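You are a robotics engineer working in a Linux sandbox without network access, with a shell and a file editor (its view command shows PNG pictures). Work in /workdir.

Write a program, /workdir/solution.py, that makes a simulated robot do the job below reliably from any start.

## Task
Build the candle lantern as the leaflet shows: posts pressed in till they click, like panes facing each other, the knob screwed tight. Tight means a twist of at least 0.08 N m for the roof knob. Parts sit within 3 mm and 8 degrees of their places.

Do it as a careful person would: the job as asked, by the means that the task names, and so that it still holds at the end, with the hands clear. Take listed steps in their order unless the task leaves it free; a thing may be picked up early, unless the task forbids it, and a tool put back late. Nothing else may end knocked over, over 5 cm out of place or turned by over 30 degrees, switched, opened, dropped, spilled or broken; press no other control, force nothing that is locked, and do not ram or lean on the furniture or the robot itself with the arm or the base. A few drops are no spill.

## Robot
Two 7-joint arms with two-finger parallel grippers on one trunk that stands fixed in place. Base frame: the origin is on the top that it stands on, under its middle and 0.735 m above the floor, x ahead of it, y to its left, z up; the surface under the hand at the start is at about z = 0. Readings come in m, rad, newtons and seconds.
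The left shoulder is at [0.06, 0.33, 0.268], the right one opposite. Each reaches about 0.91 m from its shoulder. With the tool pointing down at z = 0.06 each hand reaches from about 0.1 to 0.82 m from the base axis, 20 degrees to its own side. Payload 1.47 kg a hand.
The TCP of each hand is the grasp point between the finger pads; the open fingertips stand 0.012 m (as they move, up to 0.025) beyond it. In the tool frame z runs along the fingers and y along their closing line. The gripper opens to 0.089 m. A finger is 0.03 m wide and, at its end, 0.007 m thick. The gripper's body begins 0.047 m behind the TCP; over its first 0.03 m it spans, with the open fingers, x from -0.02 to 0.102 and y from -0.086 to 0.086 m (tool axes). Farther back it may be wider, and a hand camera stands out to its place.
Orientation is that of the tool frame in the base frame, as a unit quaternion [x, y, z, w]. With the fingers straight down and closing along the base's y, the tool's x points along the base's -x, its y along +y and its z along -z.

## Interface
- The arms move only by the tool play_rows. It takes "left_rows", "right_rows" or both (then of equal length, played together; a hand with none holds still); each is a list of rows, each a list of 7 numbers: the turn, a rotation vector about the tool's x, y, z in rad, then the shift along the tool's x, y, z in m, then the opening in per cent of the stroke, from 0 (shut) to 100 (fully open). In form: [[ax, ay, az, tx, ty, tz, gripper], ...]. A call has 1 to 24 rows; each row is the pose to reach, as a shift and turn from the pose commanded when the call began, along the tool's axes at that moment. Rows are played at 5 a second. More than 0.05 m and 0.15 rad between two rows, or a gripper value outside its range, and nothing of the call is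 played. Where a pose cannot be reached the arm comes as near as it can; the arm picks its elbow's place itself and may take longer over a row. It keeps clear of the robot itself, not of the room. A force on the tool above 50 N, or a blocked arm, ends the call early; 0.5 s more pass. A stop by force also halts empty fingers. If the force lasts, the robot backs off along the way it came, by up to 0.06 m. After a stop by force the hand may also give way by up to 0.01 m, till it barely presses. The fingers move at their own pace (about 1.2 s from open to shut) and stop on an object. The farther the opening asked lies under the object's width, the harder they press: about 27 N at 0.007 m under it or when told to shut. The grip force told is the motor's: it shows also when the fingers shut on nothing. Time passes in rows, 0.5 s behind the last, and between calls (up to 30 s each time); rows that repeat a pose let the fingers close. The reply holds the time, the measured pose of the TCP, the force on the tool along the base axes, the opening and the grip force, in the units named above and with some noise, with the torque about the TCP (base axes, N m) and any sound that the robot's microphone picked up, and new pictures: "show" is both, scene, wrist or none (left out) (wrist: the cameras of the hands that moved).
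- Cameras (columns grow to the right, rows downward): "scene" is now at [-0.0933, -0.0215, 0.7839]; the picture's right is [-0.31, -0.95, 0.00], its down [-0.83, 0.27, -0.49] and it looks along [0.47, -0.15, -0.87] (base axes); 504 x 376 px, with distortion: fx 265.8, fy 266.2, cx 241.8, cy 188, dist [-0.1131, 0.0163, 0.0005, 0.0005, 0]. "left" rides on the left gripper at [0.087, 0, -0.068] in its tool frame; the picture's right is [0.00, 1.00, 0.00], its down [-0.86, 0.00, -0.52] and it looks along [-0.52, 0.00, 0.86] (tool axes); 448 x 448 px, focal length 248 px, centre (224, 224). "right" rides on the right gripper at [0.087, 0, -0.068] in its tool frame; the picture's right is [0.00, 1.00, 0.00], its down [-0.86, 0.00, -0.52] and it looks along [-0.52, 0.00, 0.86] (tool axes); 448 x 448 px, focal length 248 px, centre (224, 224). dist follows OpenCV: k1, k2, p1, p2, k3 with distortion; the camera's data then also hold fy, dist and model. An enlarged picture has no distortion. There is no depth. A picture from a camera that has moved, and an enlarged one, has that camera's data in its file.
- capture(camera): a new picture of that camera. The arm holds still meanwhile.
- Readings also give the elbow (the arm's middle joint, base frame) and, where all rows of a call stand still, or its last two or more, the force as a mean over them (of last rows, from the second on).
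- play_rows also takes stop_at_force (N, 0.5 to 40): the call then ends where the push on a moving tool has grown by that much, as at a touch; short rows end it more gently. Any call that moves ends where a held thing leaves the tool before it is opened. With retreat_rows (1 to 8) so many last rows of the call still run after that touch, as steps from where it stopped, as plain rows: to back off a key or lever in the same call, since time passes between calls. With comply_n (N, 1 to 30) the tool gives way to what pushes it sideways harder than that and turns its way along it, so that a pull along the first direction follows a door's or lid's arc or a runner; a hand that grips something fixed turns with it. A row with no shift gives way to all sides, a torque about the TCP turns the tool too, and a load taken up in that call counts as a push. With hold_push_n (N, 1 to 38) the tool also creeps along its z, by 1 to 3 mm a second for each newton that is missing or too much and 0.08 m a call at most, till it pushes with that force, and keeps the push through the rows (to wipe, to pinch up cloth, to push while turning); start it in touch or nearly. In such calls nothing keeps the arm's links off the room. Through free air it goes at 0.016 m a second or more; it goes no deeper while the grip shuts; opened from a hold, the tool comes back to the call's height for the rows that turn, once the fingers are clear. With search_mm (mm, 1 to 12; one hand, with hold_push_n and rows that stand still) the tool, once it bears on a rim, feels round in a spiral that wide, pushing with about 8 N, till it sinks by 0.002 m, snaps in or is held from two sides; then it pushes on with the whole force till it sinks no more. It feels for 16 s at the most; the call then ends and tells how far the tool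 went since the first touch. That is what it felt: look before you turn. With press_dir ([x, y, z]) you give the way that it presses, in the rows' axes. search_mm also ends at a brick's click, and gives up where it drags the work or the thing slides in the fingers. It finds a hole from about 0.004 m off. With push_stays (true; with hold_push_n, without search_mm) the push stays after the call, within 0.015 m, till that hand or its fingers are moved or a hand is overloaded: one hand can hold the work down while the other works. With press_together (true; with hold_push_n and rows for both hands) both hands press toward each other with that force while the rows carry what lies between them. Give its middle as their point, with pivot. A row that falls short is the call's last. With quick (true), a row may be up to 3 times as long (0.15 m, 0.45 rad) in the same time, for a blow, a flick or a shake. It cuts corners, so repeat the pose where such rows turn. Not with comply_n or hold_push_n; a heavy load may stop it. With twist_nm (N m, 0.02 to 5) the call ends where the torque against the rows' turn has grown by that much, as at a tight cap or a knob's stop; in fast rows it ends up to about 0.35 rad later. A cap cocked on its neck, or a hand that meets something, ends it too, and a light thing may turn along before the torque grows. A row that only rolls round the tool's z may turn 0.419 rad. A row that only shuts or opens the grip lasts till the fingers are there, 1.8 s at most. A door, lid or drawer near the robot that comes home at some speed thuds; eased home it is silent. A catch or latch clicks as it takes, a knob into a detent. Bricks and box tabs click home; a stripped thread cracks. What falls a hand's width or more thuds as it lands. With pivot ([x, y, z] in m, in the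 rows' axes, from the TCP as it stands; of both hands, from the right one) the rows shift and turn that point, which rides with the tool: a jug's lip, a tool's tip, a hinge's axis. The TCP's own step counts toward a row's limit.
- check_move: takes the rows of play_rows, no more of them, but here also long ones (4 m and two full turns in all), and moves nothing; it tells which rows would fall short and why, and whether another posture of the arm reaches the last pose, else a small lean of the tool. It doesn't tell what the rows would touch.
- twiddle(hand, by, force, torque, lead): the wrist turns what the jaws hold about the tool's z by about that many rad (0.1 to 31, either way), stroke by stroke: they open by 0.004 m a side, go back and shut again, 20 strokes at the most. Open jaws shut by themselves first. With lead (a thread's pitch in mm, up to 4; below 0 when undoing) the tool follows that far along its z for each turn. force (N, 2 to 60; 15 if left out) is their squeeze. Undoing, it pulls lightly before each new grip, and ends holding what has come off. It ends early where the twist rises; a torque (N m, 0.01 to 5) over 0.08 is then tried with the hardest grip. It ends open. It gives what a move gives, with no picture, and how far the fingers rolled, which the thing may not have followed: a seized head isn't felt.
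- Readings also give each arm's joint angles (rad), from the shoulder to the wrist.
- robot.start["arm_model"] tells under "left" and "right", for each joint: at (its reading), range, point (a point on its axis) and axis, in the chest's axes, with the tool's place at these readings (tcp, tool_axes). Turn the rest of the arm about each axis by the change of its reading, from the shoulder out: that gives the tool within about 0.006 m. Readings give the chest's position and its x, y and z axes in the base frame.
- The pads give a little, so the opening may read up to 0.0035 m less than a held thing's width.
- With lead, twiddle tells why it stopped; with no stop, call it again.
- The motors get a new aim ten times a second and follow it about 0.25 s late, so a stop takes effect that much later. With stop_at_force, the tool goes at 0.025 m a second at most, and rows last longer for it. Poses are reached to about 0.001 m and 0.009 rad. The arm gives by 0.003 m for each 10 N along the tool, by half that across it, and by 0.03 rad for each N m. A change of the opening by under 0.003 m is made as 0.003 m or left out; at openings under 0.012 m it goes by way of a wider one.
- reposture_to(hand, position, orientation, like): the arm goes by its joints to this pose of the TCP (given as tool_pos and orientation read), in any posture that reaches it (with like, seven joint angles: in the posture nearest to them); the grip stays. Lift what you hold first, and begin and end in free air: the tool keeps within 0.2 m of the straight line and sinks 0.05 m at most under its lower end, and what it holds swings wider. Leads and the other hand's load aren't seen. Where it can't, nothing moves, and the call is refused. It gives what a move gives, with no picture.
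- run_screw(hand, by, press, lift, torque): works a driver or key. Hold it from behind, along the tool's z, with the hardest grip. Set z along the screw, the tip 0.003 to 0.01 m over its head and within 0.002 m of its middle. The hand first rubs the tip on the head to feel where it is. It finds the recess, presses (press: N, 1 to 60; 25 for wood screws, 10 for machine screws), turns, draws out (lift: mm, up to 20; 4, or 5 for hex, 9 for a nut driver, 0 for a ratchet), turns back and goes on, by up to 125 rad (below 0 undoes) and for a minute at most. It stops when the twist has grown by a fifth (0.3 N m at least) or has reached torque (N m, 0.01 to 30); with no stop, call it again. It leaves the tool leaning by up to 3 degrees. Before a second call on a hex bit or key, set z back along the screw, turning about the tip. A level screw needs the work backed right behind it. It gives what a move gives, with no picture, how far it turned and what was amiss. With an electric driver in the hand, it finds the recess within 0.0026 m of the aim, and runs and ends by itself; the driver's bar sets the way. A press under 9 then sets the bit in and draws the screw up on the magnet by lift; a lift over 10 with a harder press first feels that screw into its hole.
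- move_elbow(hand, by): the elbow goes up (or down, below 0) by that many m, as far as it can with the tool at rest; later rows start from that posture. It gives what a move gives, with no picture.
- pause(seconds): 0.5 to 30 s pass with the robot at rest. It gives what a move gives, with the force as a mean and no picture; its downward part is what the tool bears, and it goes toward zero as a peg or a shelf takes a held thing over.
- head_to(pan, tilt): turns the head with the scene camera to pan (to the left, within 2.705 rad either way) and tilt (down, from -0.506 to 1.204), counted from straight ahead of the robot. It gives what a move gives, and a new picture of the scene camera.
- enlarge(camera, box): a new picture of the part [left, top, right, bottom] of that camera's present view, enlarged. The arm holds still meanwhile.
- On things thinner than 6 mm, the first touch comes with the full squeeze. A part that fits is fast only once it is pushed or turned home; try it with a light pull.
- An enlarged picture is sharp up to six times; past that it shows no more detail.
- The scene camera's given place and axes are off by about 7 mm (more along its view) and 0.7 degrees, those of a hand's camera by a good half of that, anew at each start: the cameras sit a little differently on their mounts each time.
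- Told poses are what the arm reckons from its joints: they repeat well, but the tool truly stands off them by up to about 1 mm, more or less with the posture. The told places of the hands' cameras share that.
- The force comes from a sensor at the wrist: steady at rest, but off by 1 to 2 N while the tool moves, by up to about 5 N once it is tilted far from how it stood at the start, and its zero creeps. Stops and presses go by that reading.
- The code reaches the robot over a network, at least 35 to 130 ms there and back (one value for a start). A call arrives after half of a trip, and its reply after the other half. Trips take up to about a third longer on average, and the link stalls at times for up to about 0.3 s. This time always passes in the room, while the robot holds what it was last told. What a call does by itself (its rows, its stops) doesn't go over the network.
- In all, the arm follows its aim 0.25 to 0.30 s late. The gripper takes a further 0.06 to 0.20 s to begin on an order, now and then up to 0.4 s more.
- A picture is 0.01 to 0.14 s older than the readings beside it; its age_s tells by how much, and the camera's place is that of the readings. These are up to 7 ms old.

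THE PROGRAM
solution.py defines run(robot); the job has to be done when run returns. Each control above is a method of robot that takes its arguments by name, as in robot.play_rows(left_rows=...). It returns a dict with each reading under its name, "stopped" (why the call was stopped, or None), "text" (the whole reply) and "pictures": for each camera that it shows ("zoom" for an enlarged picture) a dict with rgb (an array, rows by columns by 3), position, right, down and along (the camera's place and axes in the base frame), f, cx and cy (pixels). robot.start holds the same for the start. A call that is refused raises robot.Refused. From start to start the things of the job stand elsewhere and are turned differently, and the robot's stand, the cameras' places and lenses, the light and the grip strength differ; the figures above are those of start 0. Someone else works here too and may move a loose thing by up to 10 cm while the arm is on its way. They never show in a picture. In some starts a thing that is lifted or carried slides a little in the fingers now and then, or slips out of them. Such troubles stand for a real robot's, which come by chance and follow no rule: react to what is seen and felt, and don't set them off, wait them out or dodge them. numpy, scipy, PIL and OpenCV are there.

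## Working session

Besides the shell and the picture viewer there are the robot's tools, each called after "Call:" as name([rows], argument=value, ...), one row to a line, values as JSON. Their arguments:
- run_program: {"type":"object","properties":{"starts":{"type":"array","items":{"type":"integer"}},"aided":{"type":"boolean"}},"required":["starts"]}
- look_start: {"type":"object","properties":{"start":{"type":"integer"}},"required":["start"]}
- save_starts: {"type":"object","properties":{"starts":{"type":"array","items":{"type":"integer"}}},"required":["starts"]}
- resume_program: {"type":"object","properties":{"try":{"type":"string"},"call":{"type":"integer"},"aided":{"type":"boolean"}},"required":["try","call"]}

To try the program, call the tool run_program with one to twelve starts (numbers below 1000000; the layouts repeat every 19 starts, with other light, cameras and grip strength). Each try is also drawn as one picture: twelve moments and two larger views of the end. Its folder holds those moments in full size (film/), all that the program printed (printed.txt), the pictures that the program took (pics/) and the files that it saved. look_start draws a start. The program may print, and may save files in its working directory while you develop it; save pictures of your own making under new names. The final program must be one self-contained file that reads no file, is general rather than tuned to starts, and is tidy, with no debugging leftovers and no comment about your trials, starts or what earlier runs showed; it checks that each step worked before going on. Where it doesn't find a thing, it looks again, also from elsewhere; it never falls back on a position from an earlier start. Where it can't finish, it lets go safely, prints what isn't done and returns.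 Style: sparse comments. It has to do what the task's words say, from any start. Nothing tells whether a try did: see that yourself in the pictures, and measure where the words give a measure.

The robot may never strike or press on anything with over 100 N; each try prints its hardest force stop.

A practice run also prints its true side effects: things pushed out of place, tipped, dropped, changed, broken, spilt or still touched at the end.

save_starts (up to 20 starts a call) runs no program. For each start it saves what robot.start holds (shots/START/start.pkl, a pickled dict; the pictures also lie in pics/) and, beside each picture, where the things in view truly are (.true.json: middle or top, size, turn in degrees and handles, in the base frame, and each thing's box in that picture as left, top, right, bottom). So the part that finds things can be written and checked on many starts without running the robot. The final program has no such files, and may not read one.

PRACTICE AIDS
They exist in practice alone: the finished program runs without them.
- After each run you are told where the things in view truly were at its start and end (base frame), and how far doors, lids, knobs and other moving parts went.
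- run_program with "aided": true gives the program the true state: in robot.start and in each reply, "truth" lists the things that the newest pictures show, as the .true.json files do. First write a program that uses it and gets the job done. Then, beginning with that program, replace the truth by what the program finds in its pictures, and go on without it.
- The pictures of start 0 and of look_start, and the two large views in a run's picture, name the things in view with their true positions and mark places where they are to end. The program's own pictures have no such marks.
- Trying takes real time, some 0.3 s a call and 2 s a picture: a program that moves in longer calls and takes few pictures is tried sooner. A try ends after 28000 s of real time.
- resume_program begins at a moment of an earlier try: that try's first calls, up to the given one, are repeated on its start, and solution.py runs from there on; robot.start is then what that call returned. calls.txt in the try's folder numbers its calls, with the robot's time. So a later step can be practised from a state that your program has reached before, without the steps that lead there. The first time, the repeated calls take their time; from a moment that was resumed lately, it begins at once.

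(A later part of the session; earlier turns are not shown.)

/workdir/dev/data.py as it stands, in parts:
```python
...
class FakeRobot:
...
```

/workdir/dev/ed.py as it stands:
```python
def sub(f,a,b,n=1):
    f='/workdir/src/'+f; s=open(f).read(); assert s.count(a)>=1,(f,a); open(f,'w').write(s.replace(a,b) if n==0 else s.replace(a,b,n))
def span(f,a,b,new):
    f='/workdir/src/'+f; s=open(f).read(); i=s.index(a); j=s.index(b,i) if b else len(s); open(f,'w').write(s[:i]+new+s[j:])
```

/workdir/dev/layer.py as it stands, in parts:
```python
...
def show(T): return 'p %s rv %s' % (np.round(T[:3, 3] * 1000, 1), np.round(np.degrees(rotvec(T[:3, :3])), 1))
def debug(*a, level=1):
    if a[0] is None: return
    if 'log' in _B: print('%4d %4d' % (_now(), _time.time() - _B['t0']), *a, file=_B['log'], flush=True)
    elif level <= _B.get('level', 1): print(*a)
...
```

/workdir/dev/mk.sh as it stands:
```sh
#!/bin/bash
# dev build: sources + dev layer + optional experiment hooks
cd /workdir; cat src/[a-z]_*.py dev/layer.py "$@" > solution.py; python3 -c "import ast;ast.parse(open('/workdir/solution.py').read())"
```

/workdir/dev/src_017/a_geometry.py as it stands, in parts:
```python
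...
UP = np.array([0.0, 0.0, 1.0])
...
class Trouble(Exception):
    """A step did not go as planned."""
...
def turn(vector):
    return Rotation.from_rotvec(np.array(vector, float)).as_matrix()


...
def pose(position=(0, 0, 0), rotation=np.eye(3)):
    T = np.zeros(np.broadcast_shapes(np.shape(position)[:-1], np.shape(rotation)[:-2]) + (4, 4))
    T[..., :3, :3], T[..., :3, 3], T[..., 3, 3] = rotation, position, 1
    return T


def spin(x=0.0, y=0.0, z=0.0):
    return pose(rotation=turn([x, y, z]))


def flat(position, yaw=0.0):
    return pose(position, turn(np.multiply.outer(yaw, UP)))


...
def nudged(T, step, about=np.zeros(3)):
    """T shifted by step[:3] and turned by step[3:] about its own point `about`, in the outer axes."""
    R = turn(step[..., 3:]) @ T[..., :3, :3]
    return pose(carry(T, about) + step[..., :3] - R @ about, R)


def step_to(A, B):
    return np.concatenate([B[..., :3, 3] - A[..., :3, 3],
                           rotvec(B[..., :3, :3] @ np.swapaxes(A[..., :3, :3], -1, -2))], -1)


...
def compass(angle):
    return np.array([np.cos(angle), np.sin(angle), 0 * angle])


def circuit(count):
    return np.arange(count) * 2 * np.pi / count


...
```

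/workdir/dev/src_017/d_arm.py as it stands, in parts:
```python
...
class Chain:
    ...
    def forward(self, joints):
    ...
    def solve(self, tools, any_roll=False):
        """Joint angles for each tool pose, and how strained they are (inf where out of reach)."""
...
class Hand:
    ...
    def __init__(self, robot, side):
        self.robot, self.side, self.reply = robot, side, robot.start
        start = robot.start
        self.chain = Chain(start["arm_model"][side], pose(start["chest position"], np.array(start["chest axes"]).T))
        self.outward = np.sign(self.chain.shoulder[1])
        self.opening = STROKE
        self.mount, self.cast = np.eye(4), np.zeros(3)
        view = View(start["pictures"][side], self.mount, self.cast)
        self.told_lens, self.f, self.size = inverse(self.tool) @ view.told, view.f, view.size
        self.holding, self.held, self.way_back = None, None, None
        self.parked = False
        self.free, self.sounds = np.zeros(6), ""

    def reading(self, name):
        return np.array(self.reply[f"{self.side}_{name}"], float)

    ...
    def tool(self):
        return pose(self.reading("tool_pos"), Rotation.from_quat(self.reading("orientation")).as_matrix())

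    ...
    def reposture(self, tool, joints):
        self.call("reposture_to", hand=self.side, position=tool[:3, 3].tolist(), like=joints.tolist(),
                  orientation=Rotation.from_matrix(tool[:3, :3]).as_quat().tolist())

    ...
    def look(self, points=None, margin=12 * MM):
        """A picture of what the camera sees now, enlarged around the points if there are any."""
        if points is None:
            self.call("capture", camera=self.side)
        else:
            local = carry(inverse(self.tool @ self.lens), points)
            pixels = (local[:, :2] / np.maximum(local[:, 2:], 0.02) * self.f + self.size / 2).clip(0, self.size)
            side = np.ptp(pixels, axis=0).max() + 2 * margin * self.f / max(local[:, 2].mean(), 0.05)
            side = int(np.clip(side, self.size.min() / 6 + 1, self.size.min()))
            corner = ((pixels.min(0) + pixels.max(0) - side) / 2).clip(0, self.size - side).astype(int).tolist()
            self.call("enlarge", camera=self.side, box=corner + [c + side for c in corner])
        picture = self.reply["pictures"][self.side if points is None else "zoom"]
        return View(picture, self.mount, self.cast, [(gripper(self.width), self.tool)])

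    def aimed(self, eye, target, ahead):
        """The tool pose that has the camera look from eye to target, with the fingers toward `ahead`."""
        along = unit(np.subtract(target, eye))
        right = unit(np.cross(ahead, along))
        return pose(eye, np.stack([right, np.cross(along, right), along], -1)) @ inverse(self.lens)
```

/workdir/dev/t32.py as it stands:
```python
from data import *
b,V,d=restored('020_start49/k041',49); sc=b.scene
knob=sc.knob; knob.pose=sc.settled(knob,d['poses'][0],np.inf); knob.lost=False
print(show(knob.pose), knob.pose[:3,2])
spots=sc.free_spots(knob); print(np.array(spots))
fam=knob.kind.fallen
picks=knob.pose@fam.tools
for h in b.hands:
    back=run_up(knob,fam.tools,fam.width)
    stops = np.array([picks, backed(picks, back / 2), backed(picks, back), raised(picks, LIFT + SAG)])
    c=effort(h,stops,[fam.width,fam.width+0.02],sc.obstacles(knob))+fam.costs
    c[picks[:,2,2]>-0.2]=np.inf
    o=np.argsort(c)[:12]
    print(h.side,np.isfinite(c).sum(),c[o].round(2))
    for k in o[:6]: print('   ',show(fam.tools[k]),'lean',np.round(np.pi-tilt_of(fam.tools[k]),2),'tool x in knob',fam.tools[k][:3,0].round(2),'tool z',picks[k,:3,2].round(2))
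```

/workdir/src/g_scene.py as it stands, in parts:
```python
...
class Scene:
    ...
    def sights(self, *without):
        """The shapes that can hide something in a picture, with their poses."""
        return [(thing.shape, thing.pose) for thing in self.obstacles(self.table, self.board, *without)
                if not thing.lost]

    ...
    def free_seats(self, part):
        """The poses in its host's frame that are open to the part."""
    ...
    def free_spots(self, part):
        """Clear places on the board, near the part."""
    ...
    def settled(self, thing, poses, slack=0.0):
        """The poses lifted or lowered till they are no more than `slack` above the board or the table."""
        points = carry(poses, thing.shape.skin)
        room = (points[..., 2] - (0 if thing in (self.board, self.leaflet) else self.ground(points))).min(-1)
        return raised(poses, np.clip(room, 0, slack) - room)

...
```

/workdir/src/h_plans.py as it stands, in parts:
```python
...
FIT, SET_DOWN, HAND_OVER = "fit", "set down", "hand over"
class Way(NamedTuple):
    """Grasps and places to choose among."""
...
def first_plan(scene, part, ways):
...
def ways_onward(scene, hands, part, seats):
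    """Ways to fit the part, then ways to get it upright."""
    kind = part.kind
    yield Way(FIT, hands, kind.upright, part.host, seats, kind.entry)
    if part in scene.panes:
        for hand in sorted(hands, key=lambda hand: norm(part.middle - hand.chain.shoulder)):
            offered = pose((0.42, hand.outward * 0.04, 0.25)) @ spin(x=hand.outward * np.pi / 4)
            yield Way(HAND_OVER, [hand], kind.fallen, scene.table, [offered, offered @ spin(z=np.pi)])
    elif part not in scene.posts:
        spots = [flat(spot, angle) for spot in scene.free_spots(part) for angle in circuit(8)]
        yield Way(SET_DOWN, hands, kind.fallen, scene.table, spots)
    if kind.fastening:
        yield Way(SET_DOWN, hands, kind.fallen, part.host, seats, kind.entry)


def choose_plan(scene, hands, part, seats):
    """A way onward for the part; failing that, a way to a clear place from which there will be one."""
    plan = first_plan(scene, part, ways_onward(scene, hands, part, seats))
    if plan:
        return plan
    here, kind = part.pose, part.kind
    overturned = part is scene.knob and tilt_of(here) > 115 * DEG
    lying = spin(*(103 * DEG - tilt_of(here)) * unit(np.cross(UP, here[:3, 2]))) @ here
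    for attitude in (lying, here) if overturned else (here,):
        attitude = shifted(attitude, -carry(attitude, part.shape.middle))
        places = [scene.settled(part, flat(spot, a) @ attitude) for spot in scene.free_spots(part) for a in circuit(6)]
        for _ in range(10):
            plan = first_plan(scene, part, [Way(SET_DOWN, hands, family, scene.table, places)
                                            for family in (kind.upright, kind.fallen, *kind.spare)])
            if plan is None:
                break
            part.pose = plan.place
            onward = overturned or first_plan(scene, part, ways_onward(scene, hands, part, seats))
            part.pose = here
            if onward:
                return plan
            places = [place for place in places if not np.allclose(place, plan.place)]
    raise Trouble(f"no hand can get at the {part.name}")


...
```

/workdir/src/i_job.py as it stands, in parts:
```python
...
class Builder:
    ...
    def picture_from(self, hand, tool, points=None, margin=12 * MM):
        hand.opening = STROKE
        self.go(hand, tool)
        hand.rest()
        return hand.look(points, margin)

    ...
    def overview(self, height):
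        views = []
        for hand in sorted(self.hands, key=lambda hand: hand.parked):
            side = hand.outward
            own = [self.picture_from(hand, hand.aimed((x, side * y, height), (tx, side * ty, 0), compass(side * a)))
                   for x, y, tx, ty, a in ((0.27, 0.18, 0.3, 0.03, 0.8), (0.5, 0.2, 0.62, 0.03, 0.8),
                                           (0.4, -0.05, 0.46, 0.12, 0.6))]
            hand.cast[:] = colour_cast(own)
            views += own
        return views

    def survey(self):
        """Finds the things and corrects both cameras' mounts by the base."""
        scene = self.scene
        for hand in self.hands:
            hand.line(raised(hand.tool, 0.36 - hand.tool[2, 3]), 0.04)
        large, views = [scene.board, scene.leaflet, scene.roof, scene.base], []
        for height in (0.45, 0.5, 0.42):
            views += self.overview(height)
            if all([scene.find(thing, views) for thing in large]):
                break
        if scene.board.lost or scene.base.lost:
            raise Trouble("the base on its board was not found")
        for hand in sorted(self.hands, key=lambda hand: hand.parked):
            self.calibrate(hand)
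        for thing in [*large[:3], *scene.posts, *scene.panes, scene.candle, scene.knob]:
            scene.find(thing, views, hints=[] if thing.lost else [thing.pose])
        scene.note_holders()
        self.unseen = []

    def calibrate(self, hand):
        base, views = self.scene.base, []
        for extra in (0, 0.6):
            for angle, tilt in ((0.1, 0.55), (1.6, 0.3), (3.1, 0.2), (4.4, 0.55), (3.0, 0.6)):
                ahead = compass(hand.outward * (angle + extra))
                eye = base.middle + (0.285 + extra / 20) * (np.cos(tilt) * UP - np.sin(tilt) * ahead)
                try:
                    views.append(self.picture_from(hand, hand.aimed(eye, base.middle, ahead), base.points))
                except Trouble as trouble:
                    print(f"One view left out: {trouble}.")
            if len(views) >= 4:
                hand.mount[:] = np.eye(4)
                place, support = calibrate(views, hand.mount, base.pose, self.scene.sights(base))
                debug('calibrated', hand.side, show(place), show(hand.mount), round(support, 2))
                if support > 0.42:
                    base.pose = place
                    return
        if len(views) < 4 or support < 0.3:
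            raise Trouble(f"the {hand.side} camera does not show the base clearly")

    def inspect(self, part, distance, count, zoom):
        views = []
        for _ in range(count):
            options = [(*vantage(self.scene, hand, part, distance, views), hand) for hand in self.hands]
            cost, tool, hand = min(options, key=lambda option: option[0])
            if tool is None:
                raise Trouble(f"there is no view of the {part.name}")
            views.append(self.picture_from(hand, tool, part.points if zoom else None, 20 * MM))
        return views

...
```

```bash
cd /workdir && python3 - <<'E'
import sys; sys.path.insert(0,'dev')
from ed import *
sub('h_plans.py','''    elif part not in scene.posts:
        spots = [flat(spot, angle) for spot in scene.free_spots(part) for angle in circuit(8)]
        yield Way(SET_DOWN, hands, kind.fallen, scene.table, spots)
    if kind.fastening:
        yield Way(SET_DOWN, hands, kind.fallen, part.host, seats, kind.entry)
''','''    elif part in scene.posts:
        yield Way(SET_DOWN, hands, kind.fallen, part.host, seats, kind.entry)
    else:
        spots = [flat(spot, angle) for spot in scene.free_spots(part) for angle in circuit(8)]
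        yield Way(SET_DOWN, hands, kind.fallen, scene.table, spots)
''')
sub('d_arm.py','''        self.mount, self.cast = np.eye(4), np.zeros(3)
''','''        self.mount, self.cast = np.eye(4), np.zeros(3)
        self.offset = np.zeros(3)  # where the tool truly is, less where the arm reckons it to be
''')
sub('d_arm.py','''        return pose(self.reading("tool_pos"), Rotation.from_quat(self.reading("orientation")).as_matrix())''',
'''        return pose(self.reading("tool_pos") + self.offset, Rotation.from_quat(self.reading("orientation")).as_matrix())''')
sub('d_arm.py','position=tool[:3, 3].tolist(), like','position=(tool[:3, 3] - self.offset).tolist(), like')
sub('d_arm.py','''        picture = self.reply["pictures"][self.side if points is None else "zoom"]
''','''        picture = dict(self.reply["pictures"][self.side if points is None else "zoom"])
        picture["position"] = picture["position"] + self.offset
''')
sub('i_job.py','''        """Finds the things and corrects both cameras' mounts by the base."""''','''        """Finds the things, and corrects both cameras' mounts and both arms' reckoning by the base."""''')
sub('i_job.py','''        for hand in sorted(self.hands, key=lambda hand: hand.parked):
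            self.calibrate(hand)
''','''        seen = {hand: self.calibrate(hand) for hand in sorted(self.hands, key=lambda hand: hand.parked)}
        one, other = seen.values()
        scene.base.pose = scene.settled(scene.base, nudged(one, step_to(one, other) / 2))
        for hand, place in seen.items():
            hand.offset = (scene.base.pose - place)[:3, 3]
''')
span('i_job.py','    def calibrate(self, hand):','    def inspect','''    def calibrate(self, hand):
        """Corrects the mount of the hand's camera; returns the base's pose as that hand sees it."""
        base, views, support = self.scene.base, [], 0
        for extra in (0, 0.6):
            for angle, tilt in ((0.1, 0.55), (1.6, 0.3), (3.1, 0.2), (4.4, 0.55), (3.0, 0.6)):
                ahead = compass(hand.outward * (angle + extra))
                eye = base.middle + (0.285 + extra / 20) * (np.cos(tilt) * UP - np.sin(tilt) * ahead)
                try:
                    views.append(self.picture_from(hand, hand.aimed(eye, base.middle, ahead), base.points))
                except Trouble as trouble:
                    print(f"One view left out: {trouble}.")
            if len(views) >= 4:
                hand.mount[:] = np.eye(4)
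                place, support = calibrate(views, hand.mount, base.pose, self.scene.sights(base))
                debug('calibrated', hand.side, show(place), show(hand.mount), round(support, 2))
                if support > 0.42:
                    break
        if support < 0.3:
            raise Trouble(f"the {hand.side} camera does not show the base clearly")
        base.pose = place
        return place

''')
E
dev/mk.sh; cd dev; cat >> t32.py <<'E'
t=time.time(); p=choose_plan(sc,b.hands,knob,sc.free_seats(knob)); print(p.aim,p.hand.side,p.cost,show(p.grasp),show(p.place),time.time()-t)
knob.pose=p.place; p=choose_plan(sc,b.hands,knob,sc.free_seats(knob)); print(p.aim,p.hand.side,p.cost,show(p.grasp),show(p.place),time.time()-t)
E
python3 t32.py | tail -2; grep -n "tool_pos\|\"position\"" ../src/*.py
```

```text
set down right 4.911877008084856 p [ 5.87 21.89 23.91] rv [ 64.21 -83.68  54.08] p [432.54  87.51  25.35] rv [59.47 99.67 97.9 ] 7.991582870483398
set down left 8.092568851663108 p [ 0.   19.95 31.44] rv [ 90.62 -90.62  52.49] p [444.71  96.98   9.  ] rv [0. 0. 0.] 9.426207304000854
../src/c_vision.py:25:        self.told = pose(picture["position"], Rotation.from_matrix(axes).as_matrix())
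../src/d_arm.py:78:        return pose(self.reading("tool_pos") + self.offset, Rotation.from_quat(self.reading("orientation")).as_matrix())
../src/d_arm.py:155:        picture["position"] = picture["position"] + self.offset
```

```bash
cd /workdir && python3 - <<'E'
import sys; sys.path.insert(0,'dev')
from ed import *
span('h_plans.py','        for _ in range(10):\n            plan = first_plan(scene, part, [Way(SET_DOWN','    raise Trouble(f"no hand can get','''        options = []
        for _ in range(10):
            plan = first_plan(scene, part, [Way(SET_DOWN, hands, family, scene.table, places)
                                            for family in (kind.upright, kind.fallen, *kind.spare)])
            if plan is None:
                break
            part.pose = plan.place
            onward = plan if overturned else first_plan(scene, part, ways_onward(scene, hands, part, seats))
            part.pose = here
            options += [(plan.cost + onward.cost, plan)] if onward else []
            places = [place for place in places if not np.allclose(place, plan.place)]
        if options:
            return min(options, key=lambda option: option[0])[1]
''')
E
dev/mk.sh; cd dev; python3 t32.py | tail -2
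```

```text
set down right 5.0210370183555595 p [ 5.87 21.89 23.91] rv [ 64.21 -83.68  54.08] p [446.84  81.71  25.35] rv [  -1.81 -125.41 -112.21] 31.89075016975403
set down right 5.628443388438936 p [ 5.16 19.27 31.44] rv [ 76.44 -99.61  44.27] p [444.71  96.98   9.  ] rv [ 0.  0. 90.] 33.133962631225586
```

Call:
run_program(starts=[55,58,59,60,61,62,63,64,66,68,71,74], aided=true)

```text
start 55: the program ran to its end; ended at 976 s after 521 calls; force stops 0; side effects: none; picture: runs/021_start55/film.png
truly, at the start (base frame, m): red candle middle [0.412, 0.137, 0.015], turned -24.0 degrees; orange lantern pane middle [0.62, -0.092, 0.059], turned 0.0 degrees; orange lantern pane middle [0.735, 0.038, 0.059], turned 0.0 degrees; white lantern pane middle [0.735, -0.092, 0.059], turned 0.0 degrees; white lantern pane middle [0.62, 0.038, 0.059], turned 0.0 degrees; lantern roof middle [0.2, -0.08, 0.035], turned 0.0 degrees; lantern post middle [0.16, 0.055, 0.071], turned 0.0 degrees; lantern post middle [0.22, 0.055, 0.071], turned 0.0 degrees; lantern post middle [0.28, 0.055, 0.071], turned 0.0 degrees; lantern post middle [0.34, 0.055, 0.071], turned 0.0 degrees; roof knob middle [0.299, 0.113, 0.025], turned -108.0 degrees; lantern base middle [0.46, -0.03, 0.022], turned 0.0 degrees; green work board middle [0.46, -0.02, 0.014], turned 0.0 degrees
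truly, at the end (base frame, m): red candle middle [0.46, -0.03, 0.038], turned -100.0 degrees; orange lantern pane middle [0.46, -0.071, 0.079], turned 0.0 degrees; white lantern pane middle [0.418, -0.03, 0.079], turned -90.0 degrees; white lantern pane middle [0.502, -0.03, 0.079], turned -90.0 degrees; lantern roof middle [0.46, -0.03, 0.155], turned 1.0 degrees; lantern post middle [0.502, 0.012, 0.077], turned 0.0 degrees; lantern post middle [0.418, -0.072, 0.077], turned 0.0 degrees; lantern post middle [0.418, 0.012, 0.077], turned 0.0 degrees; lantern post middle [0.502, -0.072, 0.077], turned 0.0 degrees; roof knob middle [0.46, -0.03, 0.187], turned -87.0 degrees
The lantern is built.

start 58: the program ran to its end; ended at 996 s after 529 calls; force stops 0; side effects: none; picture: runs/021_start58/film.png
truly, at the start (base frame, m): red candle middle [0.207, 0.115, 0.018], turned -81.0 degrees; orange lantern pane middle [0.62, -0.092, 0.059], turned 0.0 degrees; orange lantern pane middle [0.735, 0.038, 0.059], turned 0.0 degrees; white lantern pane middle [0.735, -0.092, 0.059], turned 0.0 degrees; white lantern pane middle [0.62, 0.038, 0.059], turned 0.0 degrees; lantern roof middle [0.2, -0.08, 0.035], turned 0.0 degrees; lantern post middle [0.16, 0.055, 0.071], turned 0.0 degrees; lantern post middle [0.22, 0.055, 0.071], turned 0.0 degrees; lantern post middle [0.28, 0.055, 0.071], turned 0.0 degrees; lantern post middle [0.34, 0.055, 0.071], turned 0.0 degrees; roof knob middle [0.359, 0.186, 0.016], turned -4.0 degrees; lantern base middle [0.46, -0.03, 0.022], turned 0.0 degrees; green work board middle [0.46, -0.02, 0.014], turned 0.0 degrees; lantern leaflet middle [0.751, 0.265, 0.133], turned 1.0 degrees
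truly, at the end (base frame, m): red candle middle [0.461, -0.03, 0.038], turned -65.0 degrees; orange lantern pane middle [0.461, -0.072, 0.079], turned 0.0 degrees; white lantern pane middle [0.418, -0.03, 0.079], turned -90.0 degrees; white lantern pane middle [0.502, -0.03, 0.079], turned -90.0 degrees; lantern roof middle [0.46, -0.03, 0.155], turned 1.0 degrees; lantern post middle [0.418, 0.012, 0.077], turned 0.0 degrees; lantern post middle [0.502, 0.012, 0.077], turned 90.0 degrees; lantern post middle [0.418, -0.072, 0.077], turned 0.0 degrees; lantern post middle [0.502, -0.072, 0.077], turned 0.0 degrees; roof knob middle [0.46, -0.03, 0.187], turned -27.0 degrees
The lantern is built.

start 59: the program ran to its end; ended at 994 s after 549 calls; force stops 0; side effects: none; picture: runs/021_start59/film.png
truly, at the start (base frame, m): red candle middle [0.414, 0.107, 0.018], turned 86.0 degrees; orange lantern pane middle [0.62, -0.092, 0.059], turned 0.0 degrees; orange lantern pane middle [0.735, 0.038, 0.059], turned 0.0 degrees; white lantern pane middle [0.735, -0.092, 0.059], turned 0.0 degrees; white lantern pane middle [0.62, 0.038, 0.059], turned 0.0 degrees; lantern roof middle [0.2, -0.08, 0.035], turned 0.0 degrees; lantern post middle [0.16, 0.055, 0.071], turned 0.0 degrees; lantern post middle [0.22, 0.055, 0.071], turned 0.0 degrees; lantern post middle [0.28, 0.055, 0.071], turned 0.0 degrees; lantern post middle [0.34, 0.055, 0.071], turned 0.0 degrees; roof knob middle [0.368, 0.222, 0.016], turned -75.0 degrees; lantern base middle [0.46, -0.03, 0.022], turned 0.0 degrees; green work board middle [0.46, -0.02, 0.014], turned 0.0 degrees
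truly, at the end (base frame, m): red candle middle [0.461, -0.029, 0.038], turned 70.0 degrees; orange lantern pane middle [0.46, -0.071, 0.079], turned 0.0 degrees; orange lantern pane middle [0.46, 0.012, 0.079], turned 0.0 degrees; white lantern pane middle [0.418, -0.03, 0.079], turned -90.0 degrees; white lantern pane middle [0.502, -0.03, 0.079], turned -90.0 degrees; lantern roof middle [0.461, -0.029, 0.155], turned 0.0 degrees; lantern post middle [0.418, 0.012, 0.077], turned -1.0 degrees; lantern post middle [0.418, -0.072, 0.077], turned 0.0 degrees; lantern post middle [0.502, 0.012, 0.077], turned 0.0 degrees; lantern post middle [0.502, -0.072, 0.077], turned 0.0 degrees; roof knob middle [0.461, -0.029, 0.187], turned -107.0 degrees
Trying again: the candle is not where it was.
The lantern is built.

start 60: the program ran to its end; ended at 344 s after 187 calls; force stops 0; side effects: none; picture: runs/021_start60/film.png
truly, at the start (base frame, m): red candle middle [0.229, 0.196, 0.009], turned -53.0 degrees; orange lantern pane middle [0.62, -0.092, 0.059], turned 0.0 degrees; orange lantern pane middle [0.735, 0.038, 0.059], turned 0.0 degrees; white lantern pane middle [0.735, -0.092, 0.059], turned 0.0 degrees; white lantern pane middle [0.62, 0.038, 0.059], turned 0.0 degrees; lantern roof middle [0.2, -0.08, 0.035], turned 0.0 degrees; lantern post middle [0.16, 0.055, 0.071], turned 0.0 degrees; lantern post middle [0.22, 0.055, 0.071], turned 0.0 degrees; lantern post middle [0.28, 0.055, 0.071], turned 0.0 degrees; lantern post middle [0.34, 0.055, 0.071], turned 0.0 degrees; roof knob middle [0.325, -0.13, 0.025], turned 0.0 degrees; lantern base middle [0.46, -0.03, 0.022], turned 0.0 degrees; green work board middle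 [0.46, -0.02, 0.014], turned 0.0 degrees
truly, at the end (base frame, m): red candle middle [0.459, -0.03, 0.038], turned -84.0 degrees; orange lantern pane middle [0.62, -0.092, 0.059], turned 0.0 degrees; orange lantern pane middle [0.735, 0.038, 0.059], turned 0.0 degrees; white lantern pane middle [0.735, -0.092, 0.059], turned 0.0 degrees; white lantern pane middle [0.62, 0.038, 0.059], turned 0.0 degrees; lantern roof middle [0.2, -0.08, 0.035], turned 0.0 degrees; lantern post middle [0.16, 0.055, 0.071], turned 0.0 degrees; lantern post middle [0.418, 0.012, 0.077], turned 0.0 degrees; lantern post middle [0.502, 0.012, 0.077], turned 0.0 degrees; lantern post middle [0.399, 0.061, 0.026], turned 180.0 degrees; roof knob middle [0.325, -0.13, 0.025], turned 0.0 degrees
Trying again: the post slipped out.
Trying again: the right hand cannot reach [ 0.3  -0.17  0.31].
Trying again: the right hand cannot reach [ 0.3  -0.17  0.31].
Trying again: the right hand cannot reach [ 0.3  -0.17  0.31].
Trying again: the right hand cannot reach [ 0.3  -0.17  0.31].
Trying again: the right hand cannot reach [ 0.3  -0.17  0.31].
Trying again: the right hand cannot reach [ 0.3  -0.17  0.31].
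Trying again: the right hand cannot reach [ 0.3  -0.17  0.31].
Trying again: the right hand cannot reach [ 0.3  -0.17  0.31].
Trying again: the right hand cannot reach [ 0.3  -0.17  0.31].
Trying again: the right hand cannot reach [ 0.3  -0.17  0.31].
Trying again: the right hand cannot reach [ 0.3  -0.17  0.31].
Stopped: the post could not be fitted.
Not done: post, post, orange pane, orange pane, white pane, white pane, roof, knob.

start 61: the program ran to its end; ended at 987 s after 524 calls; force stops 0; side effects: none; picture: runs/021_start61/film.png
truly, at the start (base frame, m): red candle middle [0.179, 0.125, 0.018], turned 57.0 degrees; orange lantern pane middle [0.62, -0.092, 0.059], turned 0.0 degrees; orange lantern pane middle [0.735, 0.038, 0.059], turned 0.0 degrees; white lantern pane middle [0.735, -0.092, 0.059], turned 0.0 degrees; white lantern pane middle [0.62, 0.038, 0.059], turned 0.0 degrees; lantern roof middle [0.2, -0.08, 0.035], turned 0.0 degrees; lantern post middle [0.16, 0.055, 0.071], turned 0.0 degrees; lantern post middle [0.22, 0.055, 0.071], turned 0.0 degrees; lantern post middle [0.28, 0.055, 0.071], turned 0.0 degrees; lantern post middle [0.34, 0.055, 0.071], turned 0.0 degrees; roof knob middle [0.325, -0.13, 0.025], turned 0.0 degrees; lantern base middle [0.46, -0.03, 0.022], turned 0.0 degrees; green work board middle [0.46, -0.02, 0.014], turned 0.0 degrees
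truly, at the end (base frame, m): red candle middle [0.46, -0.03, 0.038], turned -16.0 degrees; orange lantern pane middle [0.46, 0.012, 0.079], turned 0.0 degrees; orange lantern pane middle [0.461, -0.073, 0.079], turned 0.0 degrees; white lantern pane middle [0.418, -0.03, 0.079], turned -90.0 degrees; white lantern pane middle [0.502, -0.031, 0.079], turned -90.0 degrees; lantern roof middle [0.46, -0.03, 0.155], turned 1.0 degrees; lantern post middle [0.418, -0.072, 0.077], turned -90.0 degrees; lantern post middle [0.502, -0.072, 0.077], turned -90.0 degrees; lantern post middle [0.418, 0.012, 0.077], turned 0.0 degrees; lantern post middle [0.502, 0.012, 0.077], turned 0.0 degrees; roof knob middle [0.46, -0.03, 0.187], turned -1.0 degrees
The lantern is built.

start 62: the program ran to its end; ended at 969 s after 527 calls; force stops 0; side effects: none; picture: runs/021_start62/film.png
truly, at the start (base frame, m): red candle middle [0.395, 0.108, 0.018], turned -1.0 degrees; orange lantern pane middle [0.62, -0.092, 0.059], turned 0.0 degrees; orange lantern pane middle [0.735, 0.038, 0.059], turned 0.0 degrees; white lantern pane middle [0.735, -0.092, 0.059], turned 0.0 degrees; white lantern pane middle [0.62, 0.038, 0.059], turned 0.0 degrees; lantern roof middle [0.2, -0.08, 0.035], turned 0.0 degrees; lantern post middle [0.16, 0.055, 0.071], turned 0.0 degrees; lantern post middle [0.22, 0.055, 0.071], turned 0.0 degrees; lantern post middle [0.28, 0.055, 0.071], turned 0.0 degrees; lantern post middle [0.34, 0.055, 0.071], turned 0.0 degrees; roof knob middle [0.325, -0.13, 0.025], turned 0.0 degrees; lantern base middle [0.46, -0.03, 0.022], turned 0.0 degrees; green work board middle [0.46, -0.02, 0.014], turned 0.0 degrees; lantern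 leaflet middle [0.817, 0.242, 0.133], turned 0.0 degrees
truly, at the end (base frame, m): red candle middle [0.459, -0.031, 0.038], turned -46.0 degrees; orange lantern pane middle [0.46, -0.073, 0.079], turned 0.0 degrees; white lantern pane middle [0.418, -0.032, 0.079], turned -90.0 degrees; white lantern pane middle [0.502, -0.031, 0.079], turned -90.0 degrees; lantern roof middle [0.46, -0.031, 0.155], turned 2.0 degrees; lantern post middle [0.418, 0.011, 0.077], turned 0.0 degrees; lantern post middle [0.502, 0.011, 0.077], turned 90.0 degrees; lantern post middle [0.418, -0.073, 0.077], turned 0.0 degrees; lantern post middle [0.502, -0.073, 0.077], turned 0.0 degrees; roof knob middle [0.46, -0.031, 0.187], turned 9.0 degrees
The lantern is built.

start 63: the program ran to its end; ended at 965 s after 533 calls; force stops 0; side effects: none; picture: runs/021_start63/film.png
truly, at the start (base frame, m): red candle middle [0.418, 0.247, 0.009], turned 97.0 degrees; orange lantern pane middle [0.62, -0.092, 0.059], turned 0.0 degrees; orange lantern pane middle [0.735, 0.038, 0.059], turned 0.0 degrees; white lantern pane middle [0.735, -0.092, 0.059], turned 0.0 degrees; white lantern pane middle [0.62, 0.038, 0.059], turned 0.0 degrees; lantern roof middle [0.2, -0.08, 0.035], turned 0.0 degrees; lantern post middle [0.16, 0.055, 0.071], turned 0.0 degrees; lantern post middle [0.22, 0.055, 0.071], turned 0.0 degrees; lantern post middle [0.28, 0.055, 0.071], turned 0.0 degrees; lantern post middle [0.34, 0.055, 0.071], turned 0.0 degrees; roof knob middle [0.325, -0.13, 0.025], turned 0.0 degrees; lantern base middle [0.46, -0.03, 0.022], turned 0.0 degrees; green work board middle [0.46, -0.02, 0.014], turned 0.0 degrees; lantern leaflet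 middle [0.814, 0.272, 0.133], turned -2.0 degrees
truly, at the end (base frame, m): red candle middle [0.46, -0.03, 0.038], turned 73.0 degrees; orange lantern pane middle [0.46, -0.072, 0.079], turned 0.0 degrees; white lantern pane middle [0.418, -0.03, 0.079], turned -90.0 degrees; white lantern pane middle [0.502, -0.029, 0.079], turned -90.0 degrees; lantern roof middle [0.461, -0.03, 0.155], turned 1.0 degrees; lantern post middle [0.418, 0.012, 0.077], turned 0.0 degrees; lantern post middle [0.502, 0.012, 0.077], turned 91.0 degrees; lantern post middle [0.418, -0.072, 0.077], turned 0.0 degrees; lantern post middle [0.502, -0.072, 0.077], turned 0.0 degrees; roof knob middle [0.461, -0.03, 0.187], turned -15.0 degrees
Trying again: the roof is not where it was.
The lantern is built.

start 64: the program ran to its end; ended at 1049 s after 557 calls; force stops 0; side effects: none; picture: runs/021_start64/film.png
truly, at the start (base frame, m): red candle middle [0.257, 0.142, 0.014], turned -175.0 degrees; orange lantern pane middle [0.62, -0.092, 0.059], turned 0.0 degrees; orange lantern pane middle [0.735, 0.038, 0.059], turned 0.0 degrees; white lantern pane middle [0.735, -0.092, 0.059], turned 0.0 degrees; white lantern pane middle [0.62, 0.038, 0.059], turned 0.0 degrees; lantern roof middle [0.2, -0.08, 0.035], turned 0.0 degrees; lantern post middle [0.16, 0.055, 0.071], turned 0.0 degrees; lantern post middle [0.22, 0.055, 0.071], turned 0.0 degrees; lantern post middle [0.28, 0.055, 0.071], turned 0.0 degrees; lantern post middle [0.34, 0.055, 0.071], turned 0.0 degrees; roof knob middle [0.325, -0.13, 0.025], turned 0.0 degrees; lantern base middle [0.46, -0.03, 0.022], turned 0.0 degrees; green work board middle [0.46, -0.02, 0.014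], turned 0.0 degrees
truly, at the end (base frame, m): orange lantern pane middle [0.46, -0.072, 0.079], turned 0.0 degrees; white lantern pane middle [0.418, -0.031, 0.079], turned -90.0 degrees; lantern roof middle [0.461, -0.03, 0.155], turned 0.0 degrees; lantern post middle [0.419, 0.012, 0.077], turned -90.0 degrees; lantern post middle [0.502, -0.073, 0.077], turned -90.0 degrees; lantern post middle [0.418, -0.072, 0.077], turned 0.0 degrees; roof knob middle [0.461, -0.03, 0.187], turned 23.0 degrees
Trying again: the roof is not where it was.
The lantern is built.

start 66: the program ran to its end; ended at 957 s after 517 calls; force stops 0; side effects: none; picture: runs/021_start66/film.png
truly, at the start (base frame, m): red candle middle [0.335, -0.05, 0.018], turned 0.0 degrees; orange lantern pane middle [0.62, -0.092, 0.059], turned 0.0 degrees; orange lantern pane middle [0.735, 0.038, 0.059], turned 0.0 degrees; white lantern pane middle [0.735, -0.092, 0.059], turned 0.0 degrees; white lantern pane middle [0.62, 0.038, 0.059], turned 0.0 degrees; lantern roof middle [0.2, -0.08, 0.035], turned 0.0 degrees; lantern post middle [0.16, 0.055, 0.071], turned 0.0 degrees; lantern post middle [0.22, 0.055, 0.071], turned 0.0 degrees; lantern post middle [0.28, 0.055, 0.071], turned 0.0 degrees; lantern post middle [0.34, 0.055, 0.071], turned 0.0 degrees; roof knob middle [0.348, 0.154, 0.016], turned -86.0 degrees; lantern base middle [0.46, -0.03, 0.022], turned 0.0 degrees; green work board middle [0.46, -0.02, 0.014], turned 0.0 degrees
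truly, at the end (base frame, m): red candle middle [0.46, -0.03, 0.038], turned 29.0 degrees; orange lantern pane middle [0.46, -0.073, 0.079], turned 0.0 degrees; white lantern pane middle [0.418, -0.03, 0.079], turned -90.0 degrees; white lantern pane middle [0.502, -0.031, 0.079], turned -90.0 degrees; lantern roof middle [0.46, -0.031, 0.155], turned 0.0 degrees; lantern post middle [0.502, -0.072, 0.077], turned 0.0 degrees; lantern post middle [0.418, -0.072, 0.077], turned 0.0 degrees; lantern post middle [0.502, 0.012, 0.077], turned 0.0 degrees; lantern post middle [0.418, 0.012, 0.077], turned 0.0 degrees; roof knob middle [0.46, -0.031, 0.187], turned -93.0 degrees
The lantern is built.

start 68: the program ran to its end; ended at 1071 s after 580 calls; force stops 0; side effects: none; picture: runs/021_start68/film.png
truly, at the start (base frame, m): red candle middle [0.335, -0.05, 0.018], turned 0.0 degrees; orange lantern pane middle [0.62, -0.092, 0.059], turned 0.0 degrees; orange lantern pane middle [0.735, 0.038, 0.059], turned 0.0 degrees; white lantern pane middle [0.735, -0.092, 0.059], turned 0.0 degrees; white lantern pane middle [0.62, 0.038, 0.059], turned 0.0 degrees; lantern roof middle [0.2, -0.08, 0.035], turned 0.0 degrees; lantern post middle [0.16, 0.055, 0.071], turned 0.0 degrees; lantern post middle [0.22, 0.055, 0.071], turned 0.0 degrees; lantern post middle [0.28, 0.055, 0.071], turned 0.0 degrees; lantern post middle [0.34, 0.055, 0.071], turned 0.0 degrees; roof knob middle [0.439, 0.207, 0.014], turned -161.0 degrees; lantern base middle [0.46, -0.03, 0.022], turned 0.0 degrees; green work board middle [0.46, -0.02, 0.014], turned 0.0 degrees; lantern leaflet middle [0.83, 0.255, 0.133], turned 3.0 degrees
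truly, at the end (base frame, m): red candle middle [0.46, -0.03, 0.038], turned 17.0 degrees; orange lantern pane middle [0.46, -0.072, 0.079], turned 0.0 degrees; white lantern pane middle [0.417, -0.03, 0.079], turned -90.0 degrees; white lantern pane middle [0.502, -0.03, 0.079], turned -90.0 degrees; lantern roof middle [0.46, -0.03, 0.155], turned 1.0 degrees; lantern post middle [0.418, 0.012, 0.077], turned 0.0 degrees; lantern post middle [0.418, -0.072, 0.077], turned 0.0 degrees; lantern post middle [0.502, 0.012, 0.077], turned 0.0 degrees; lantern post middle [0.502, -0.072, 0.077], turned 0.0 degrees; roof knob middle [0.46, -0.03, 0.187], turned 126.0 degrees
The lantern is built.

start 71: the program ran to its end; ended at 981 s after 525 calls; force stops 0; side effects: none; picture: runs/021_start71/film.png
truly, at the start (base frame, m): red candle middle [0.335, -0.05, 0.018], turned 0.0 degrees; orange lantern pane middle [0.62, -0.092, 0.059], turned 0.0 degrees; orange lantern pane middle [0.735, 0.038, 0.059], turned 0.0 degrees; white lantern pane middle [0.735, -0.092, 0.059], turned 0.0 degrees; white lantern pane middle [0.62, 0.038, 0.059], turned 0.0 degrees; lantern roof middle [0.2, -0.08, 0.035], turned 0.0 degrees; lantern post middle [0.16, 0.055, 0.071], turned 0.0 degrees; lantern post middle [0.22, 0.055, 0.071], turned 0.0 degrees; lantern post middle [0.28, 0.055, 0.071], turned 0.0 degrees; lantern post middle [0.34, 0.055, 0.071], turned 0.0 degrees; roof knob middle [0.331, 0.213, 0.016], turned -116.0 degrees; lantern base middle [0.46, -0.03, 0.022], turned 0.0 degrees; green work board middle [0.46, -0.02, 0.014], turned 0.0 degrees
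truly, at the end (base frame, m): red candle middle [0.46, -0.03, 0.038], turned 16.0 degrees; orange lantern pane middle [0.46, -0.071, 0.079], turned 0.0 degrees; white lantern pane middle [0.418, -0.03, 0.079], turned -90.0 degrees; white lantern pane middle [0.503, -0.029, 0.079], turned -90.0 degrees; lantern roof middle [0.46, -0.03, 0.155], turned 2.0 degrees; lantern post middle [0.418, 0.012, 0.077], turned 1.0 degrees; lantern post middle [0.418, -0.072, 0.077], turned 0.0 degrees; lantern post middle [0.502, 0.013, 0.077], turned 1.0 degrees; lantern post middle [0.502, -0.071, 0.077], turned 0.0 degrees; roof knob middle [0.46, -0.03, 0.187], turned -148.0 degrees
The lantern is built.

start 74: the program ran to its end; ended at 1024 s after 553 calls; force stops 0; side effects: none; picture: runs/021_start74/film.png
truly, at the start (base frame, m): red candle middle [0.412, 0.137, 0.015], turned -24.0 degrees; orange lantern pane middle [0.62, -0.092, 0.059], turned 0.0 degrees; orange lantern pane middle [0.735, 0.038, 0.059], turned 0.0 degrees; white lantern pane middle [0.735, -0.092, 0.059], turned 0.0 degrees; white lantern pane middle [0.62, 0.038, 0.059], turned 0.0 degrees; lantern roof middle [0.2, -0.08, 0.035], turned 0.0 degrees; lantern post middle [0.16, 0.055, 0.071], turned 0.0 degrees; lantern post middle [0.22, 0.055, 0.071], turned 0.0 degrees; lantern post middle [0.28, 0.055, 0.071], turned 0.0 degrees; lantern post middle [0.34, 0.055, 0.071], turned 0.0 degrees; roof knob middle [0.299, 0.113, 0.025], turned -108.0 degrees; lantern base middle [0.46, -0.03, 0.022], turned 0.0 degrees; green work board middle [0.46, -0.02, 0.014], turned 0.0 degrees; lantern leaflet middle [0.81, 0.269, 0.133], turned 2.0 degrees
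truly, at the end (base frame, m): red candle middle [0.46, -0.03, 0.038], turned -153.0 degrees; orange lantern pane middle [0.46, -0.072, 0.079], turned 0.0 degrees; white lantern pane middle [0.418, -0.03, 0.079], turned -90.0 degrees; white lantern pane middle [0.502, -0.03, 0.079], turned -90.0 degrees; lantern roof middle [0.46, -0.03, 0.155], turned 1.0 degrees; lantern post middle [0.418, 0.012, 0.077], turned 0.0 degrees; lantern post middle [0.502, 0.012, 0.077], turned 90.0 degrees; lantern post middle [0.418, -0.072, 0.077], turned 0.0 degrees; lantern post middle [0.502, -0.072, 0.077], turned 0.0 degrees; roof knob middle [0.46, -0.03, 0.187], turned -85.0 degrees
Trying again: the roof is not where it was.
The lantern is built.
```

```bash
cd /workdir; for r in runs/021_*; do r=${r#runs/}; echo "=== $r"; grep -a "TROUBLE\|BLOCKED\|STAGE" runs/$r/log.txt | sed -e 's/  */ /g' | cut -c1-170 | head -8; done; tail -45 runs/021_start60/log.txt | grep -av "  hold" | sed -e 's/  */ /g' | cut -c1-170; tail -22 runs/021_start60/calls.txt | cut -c1-200
```

```text
=== 021_start55
=== 021_start58
=== 021_start59
 169 349 TROUBLE the candle is not where it was
=== 021_start60
 335 562 TROUBLE the post slipped out
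 335 562 TROUBLE the right hand cannot reach [ 0.3 -0.17 0.31]
 335 562 TROUBLE the right hand cannot reach [ 0.3 -0.17 0.31]
 335 562 TROUBLE the right hand cannot reach [ 0.3 -0.17 0.31]
 335 562 TROUBLE the right hand cannot reach [ 0.3 -0.17 0.31]
 335 562 TROUBLE the right hand cannot reach [ 0.3 -0.17 0.31]
 335 562 TROUBLE the right hand cannot reach [ 0.3 -0.17 0.31]
 335 562 TROUBLE the right hand cannot reach [ 0.3 -0.17 0.31]
=== 021_start61
=== 021_start62
=== 021_start63
 691 1109 TROUBLE the roof is not where it was
=== 021_start64
 734 1124 TROUBLE the roof is not where it was
=== 021_start66
=== 021_start68
 715 1142 plan knob right cost 4.95 STAGE p [ 5.9 21.9 23.9] rv [ 88.3 67.7 -74.4] -> table p [459.3 91.4 25.4] rv [ 43.8 -94.9 -68.6]
 789 1213 plan knob right cost 5.03 STAGE p [-4.3 15.9 36. ] rv [ 84.9 110.6 -35.9] -> table p [445. 97.1 9. ] rv [ 0. 0. 45.]
=== 021_start71
=== 021_start74
 705 1123 TROUBLE the roof is not where it was
 294 505 feel [ 0.47 0.47 14.99 0.23 0.14 0.07] [ 0.1 -0.1 -0.1 0.02 0. 0. ]
 295 506 feel [ 0.27 0.27 12.79 0.23 0.14 0.07] [0.1 0. 0.1 0. 0.02 0. ]
 296 508 feel [-0.23 0.27 9.19 0.23 0.14 0.07] [-0.4 -0.1 0.3 0. 0.03 0.01]
 297 510 feel [0.42 0.17 6.79 0.23 0.25 0.07] [-0.4 -0.3 0.4 0. 0.06 0. ]
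 298 512 feel [0.47 0.07 3.49 0.23 0.14 0.07] [0.1 0. 0. 0. 0.02 0.01]
 298 514 feel [0.47 0.07 1.89 0.23 0.14 0.07] [-0.3 -0.4 1.4 -0.01 0.02 0.01]
 299 516 feel [0.67 0.27 1.69 0.23 0.14 0.07] [-1.9 -1.8 6.4 -0.11 0.08 0. ]
 299 516 lowered [0.67 0.27 1.69 0.23 0.14 0.07] [-1.9 -1.8 6.4 -0.11 0.08 0. ] 
 299 516 press [-1.9 -1.8 6.4 -0.11 0.08 0. ] [0. 0. 0. 0. 0. 0.]
 300 519 press [-1.9 -2.5 9.7 -0.18 0.12 0. ] [-0.1 0.1 -0.1 -0.11 -0.11 -0. ]
 301 521 press [-4. -2.7 11.6 -0.12 0.07 0.03] [-0.5 0.2 -1.4 -0.12 0.35 -0.34]
 301 521 snapped [-4. -2.7 11.6 -0.1 0.1 0. ] heard: snap
 302 523 ease [ 0. 0.8 3.5 -0.04 -0.03 -0.02]
 302 525 ease [ 1.6 2. 1.2 0.12 -0.07 -0.03]
 303 527 ease [ 1.7 2.1 1.5 0.02 0.01 -0.02]
 304 529 ease [-0.1 0. 2.9 0. 0.02 -0.01]
 305 531 ease [ 0.3 0.3 0.9 0.03 -0.02 -0.02]
 308 535 confirm post moved 0.7 support 0.63 p [418.2 12. 17. ] rv [ 0. -0.1 -0.1]
 308 535 sketch k012_confirm_post
 308 535 seat post False off [-0.6 -0. -0.1] turned 0.3
 308 535 PART post 
 318 543 find post p [340.4 55.2 11.3] rv [ 0.2 -0. 0.1] gain 3171 ratio 0.92 support 0.63
 318 543 find post p [340.4 55.2 11.3] rv [ 0.2 -0. -0.1] gain 3182 ratio 0.92 support 0.63
 318 543 find post p [340.4 55.2 11.3] rv [ 0.2 -0. -0.1] gain 3180 ratio 0.92 support 0.63
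 318 543 found post p [340.4 55.2 11.3] rv [ 0.2 -0. -0.1] support 0.63 TRUE off [0.4 0. 0.3] tilt 0
 318 543 sketch k013_find_post
 318 543 seat post True off [-78.2 127.5 -5.8] turned 0.3
 318 544 plans fit 0.01 [1.05, -0.0]
 318 544 plan post right cost -0.00 final p [ 0. -0. 75.] rv [-180. 0. 0.] -> base p [ 42. -42. 8.] rv [0. 0. 0.]
 323 548 confirm post moved 0.6 support 0.62 p [340.2 55.3 11.1] rv [ 0. -0.1 -0.3]
 323 548 sketch k014_confirm_post
 329 552 at grasp [ 0.36 -0.38 0.1 0.38 -0.19 -0.06] [ 0.3 0. -0.1 0. 0.06 0. ]
 331 556 gripped 0.018 22.5 [ 0.1 0. -0.1 0.02 0.03 0. ]
 335 562 TROUBLE the post slipped out
 335 562 TROUBLE the right hand cannot reach [ 0.3 -0.17 0.31]
 335 562 TROUBLE the right hand cannot reach [ 0.3 -0.17 0.31]
 335 562 TROUBLE the right hand cannot reach [ 0.3 -0.17 0.31]
 335 562 TROUBLE the right hand cannot reach [ 0.3 -0.17 0.31]
 335 562 TROUBLE the right hand cannot reach [ 0.3 -0.17 0.31]
 335 562 TROUBLE the right hand cannot reach [ 0.3 -0.17 0.31]
 335 562 TROUBLE the right hand cannot reach [ 0.3 -0.17 0.31]
 335 562 TROUBLE the right hand cannot reach [ 0.3 -0.17 0.31]
 335 562 TROUBLE the right hand cannot reach [ 0.3 -0.17 0.31]
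 335 562 TROUBLE the right hand cannot reach [ 0.3 -0.17 0.31]
 335 562 TROUBLE the right hand cannot reach [ 0.3 -0.17 0.31]
166 303.7 s play_rows
167 304.5 s play_rows
168 305.3 s play_rows
169 306.6 s play_rows
170 308.8 s play_rows
171 308.8 s enlarge
172 312.3 s play_rows
173 313.4 s play_rows
174 313.4 s enlarge
175 317.3 s play_rows
176 318.3 s play_rows
177 318.4 s enlarge
178 322.7 s play_rows
179 323.8 s play_rows
180 323.9 s enlarge
181 327.9 s play_rows
182 329.5 s play_rows
183 331.6 s play_rows
184 333.2 s play_rows
185 335.8 s play_rows
186 342.1 s play_rows
187 343.5 s play_rows
```

```bash
cd /workdir/dev && ls ../shots; cat > t33.py <<'E'
from data import *
rng=np.random.default_rng(0)
res={}
for n in range(19):
    b=Builder(FakeRobot(n))
    if n<6: print(b.hands[0].chain.shoulder,b.hands[1].chain.shoulder)
    for rep in range(4):
      for h in b.hands:
        h.mount[:]=pose(rng.normal(size=3)*[.003,.003,.006],turn(rng.normal(size=3)*.007)); side=h.outward
        for H in (0.45,0.5,0.42,0.4):
            for k,(x,y,tx,ty,a) in enumerate(((0.27, 0.18, 0.3, 0.03, 0.8), (0.5, 0.2, 0.62, 0.03, 0.8),(0.4, -0.05, 0.46, 0.12, 0.6))):
                T=h.aimed((x, side * y, H), (tx, side * ty, 0), compass(side * a)); j,s=h.chain.solve(T[None])
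                res.setdefault((h.side,H,k),[]).append(np.r_[s[0],h.chain.forward(j)[1][0,3,0],j[0]])
        T=pose((0.34, side * 0.47, 0.34)) @ spin(z=-side * 1.3) @ spin(y=np.pi - 0.55); j,s=h.chain.solve(T[None])
        res.setdefault((h.side,'park'),[]).append(np.r_[s[0],h.chain.forward(j)[1][0,3,0],j[0]])
print(h.chain.low,h.chain.high)
for k,v in res.items():
    v=np.array(v); print(k,'inf',np.isinf(v[:,0]).sum(),'strain',v[np.isfinite(v[:,0]),0].max().round(2),'elbow x',v[:,1].min().round(3),v[:,2:].mean(0).round(2))
E
python3 t33.py
```

```text
0
1
10
11
12
13
14
15
16
17
18
2
3
4
46
5
6
7
8
9
[0.0599 0.33   0.2679] [ 0.0597 -0.33    0.2679]
[0.06  0.33  0.268] [ 0.0598 -0.33    0.268 ]
[0.0602 0.3299 0.2681] [ 0.06   -0.3301  0.2681]
[0.0602 0.3301 0.2679] [ 0.06   -0.3299  0.2679]
[0.0603 0.3299 0.268 ] [ 0.0601 -0.3301  0.268 ]
[0.0601 0.3299 0.2681] [ 0.0599 -0.3301  0.2681]
[-2.9543 -1.9246 -2.9543  0.7    -2.9543 -1.5581 -2.8043] [2.9543 1.9595 2.9543 3.0591 2.9543 3.0067 2.8043]
('left', 0.45, 0) inf 24 strain 0.05 elbow x -0.046 [-0.01 -0.52  0.    2.31  0.67  1.73 -2.48]
('left', 0.45, 1) inf 0 strain 0.24 elbow x 0.161 [-0.04  0.2   0.    1.57  0.7   1.62 -2.58]
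('left', 0.45, 2) inf 0 strain 0.09 elbow x 0.188 [ 0.62  0.42  0.    1.07  0.16  1.95 -1.85]
('left', 0.5, 0) inf 9 strain 0.0 elbow x -0.042 [-0.02 -0.51  0.    2.16  0.66  1.85 -2.38]
('left', 0.5, 1) inf 0 strain 0.05 elbow x 0.167 [-0.05  0.22  0.    1.4   0.68  1.75 -2.47]
('left', 0.5, 2) inf 19 strain 0.99 elbow x 0.206 [ 0.61  0.53  0.    0.75  0.21  2.14 -1.82]
('left', 0.42, 0) inf 13 strain 0.15 elbow x -0.045 [-0.   -0.51  0.    2.39  0.69  1.66 -2.54]
('left', 0.42, 1) inf 0 strain 0.43 elbow x 0.161 [-0.04  0.2   0.    1.65  0.72  1.54 -2.65]
('left', 0.42, 2) inf 0 strain 0.0 elbow x 0.183 [ 0.63  0.39  0.    1.19  0.13  1.87 -1.86]
('left', 0.4, 0) inf 4 strain 0.24 elbow x -0.042 [ 0.   -0.5   0.    2.44  0.7   1.61 -2.58]
('left', 0.4, 1) inf 0 strain 0.6 elbow x 0.162 [-0.04  0.2   0.    1.7   0.74  1.5  -2.7 ]
('left', 0.4, 2) inf 0 strain 0.0 elbow x 0.181 [ 0.64  0.38  0.    1.25  0.12  1.82 -1.87]
('left', 'park') inf 0 strain 0.0 elbow x 0.018 [-0.83 -0.39  0.    2.15  0.46  1.69  0.99]
('right', 0.45, 0) inf 31 strain 0.05 elbow x -0.046 [-0.   -0.52  0.    2.31  0.67  1.73 -2.48]
('right', 0.45, 1) inf 0 strain 0.25 elbow x 0.163 [-0.04  0.2   0.    1.57  0.7   1.61 -2.58]
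('right', 0.45, 2) inf 0 strain 0.1 elbow x 0.185 [ 0.62  0.42  0.    1.07  0.16  1.95 -1.85]
('right', 0.5, 0) inf 11 strain 0.0 elbow x -0.044 [-0.02 -0.51  0.    2.16  0.66  1.84 -2.38]
('right', 0.5, 1) inf 0 strain 0.05 elbow x 0.168 [-0.05  0.22  0.    1.4   0.68  1.75 -2.47]
('right', 0.5, 2) inf 23 strain 0.99 elbow x 0.202 [ 0.61  0.53  0.    0.75  0.21  2.14 -1.82]
('right', 0.42, 0) inf 15 strain 0.15 elbow x -0.043 [ 0.   -0.51  0.    2.39  0.69  1.66 -2.54]
('right', 0.42, 1) inf 0 strain 0.45 elbow x 0.162 [-0.04  0.2   0.    1.66  0.72  1.54 -2.65]
('right', 0.42, 2) inf 0 strain 0.0 elbow x 0.18 [ 0.63  0.39  0.    1.19  0.13  1.86 -1.86]
('right', 0.4, 0) inf 0 strain 0.25 elbow x -0.04 [ 0.01 -0.5   0.    2.44  0.7   1.61 -2.58]
('right', 0.4, 1) inf 0 strain 0.63 elbow x 0.163 [-0.04  0.2   0.    1.71  0.74  1.49 -2.7 ]
('right', 0.4, 2) inf 0 strain 0.0 elbow x 0.179 [ 0.64  0.38  0.    1.26  0.12  1.81 -1.87]
('right', 'park') inf 0 strain 0.0 elbow x 0.017 [-0.83 -0.39  0.    2.15  0.46  1.69  0.99]
```

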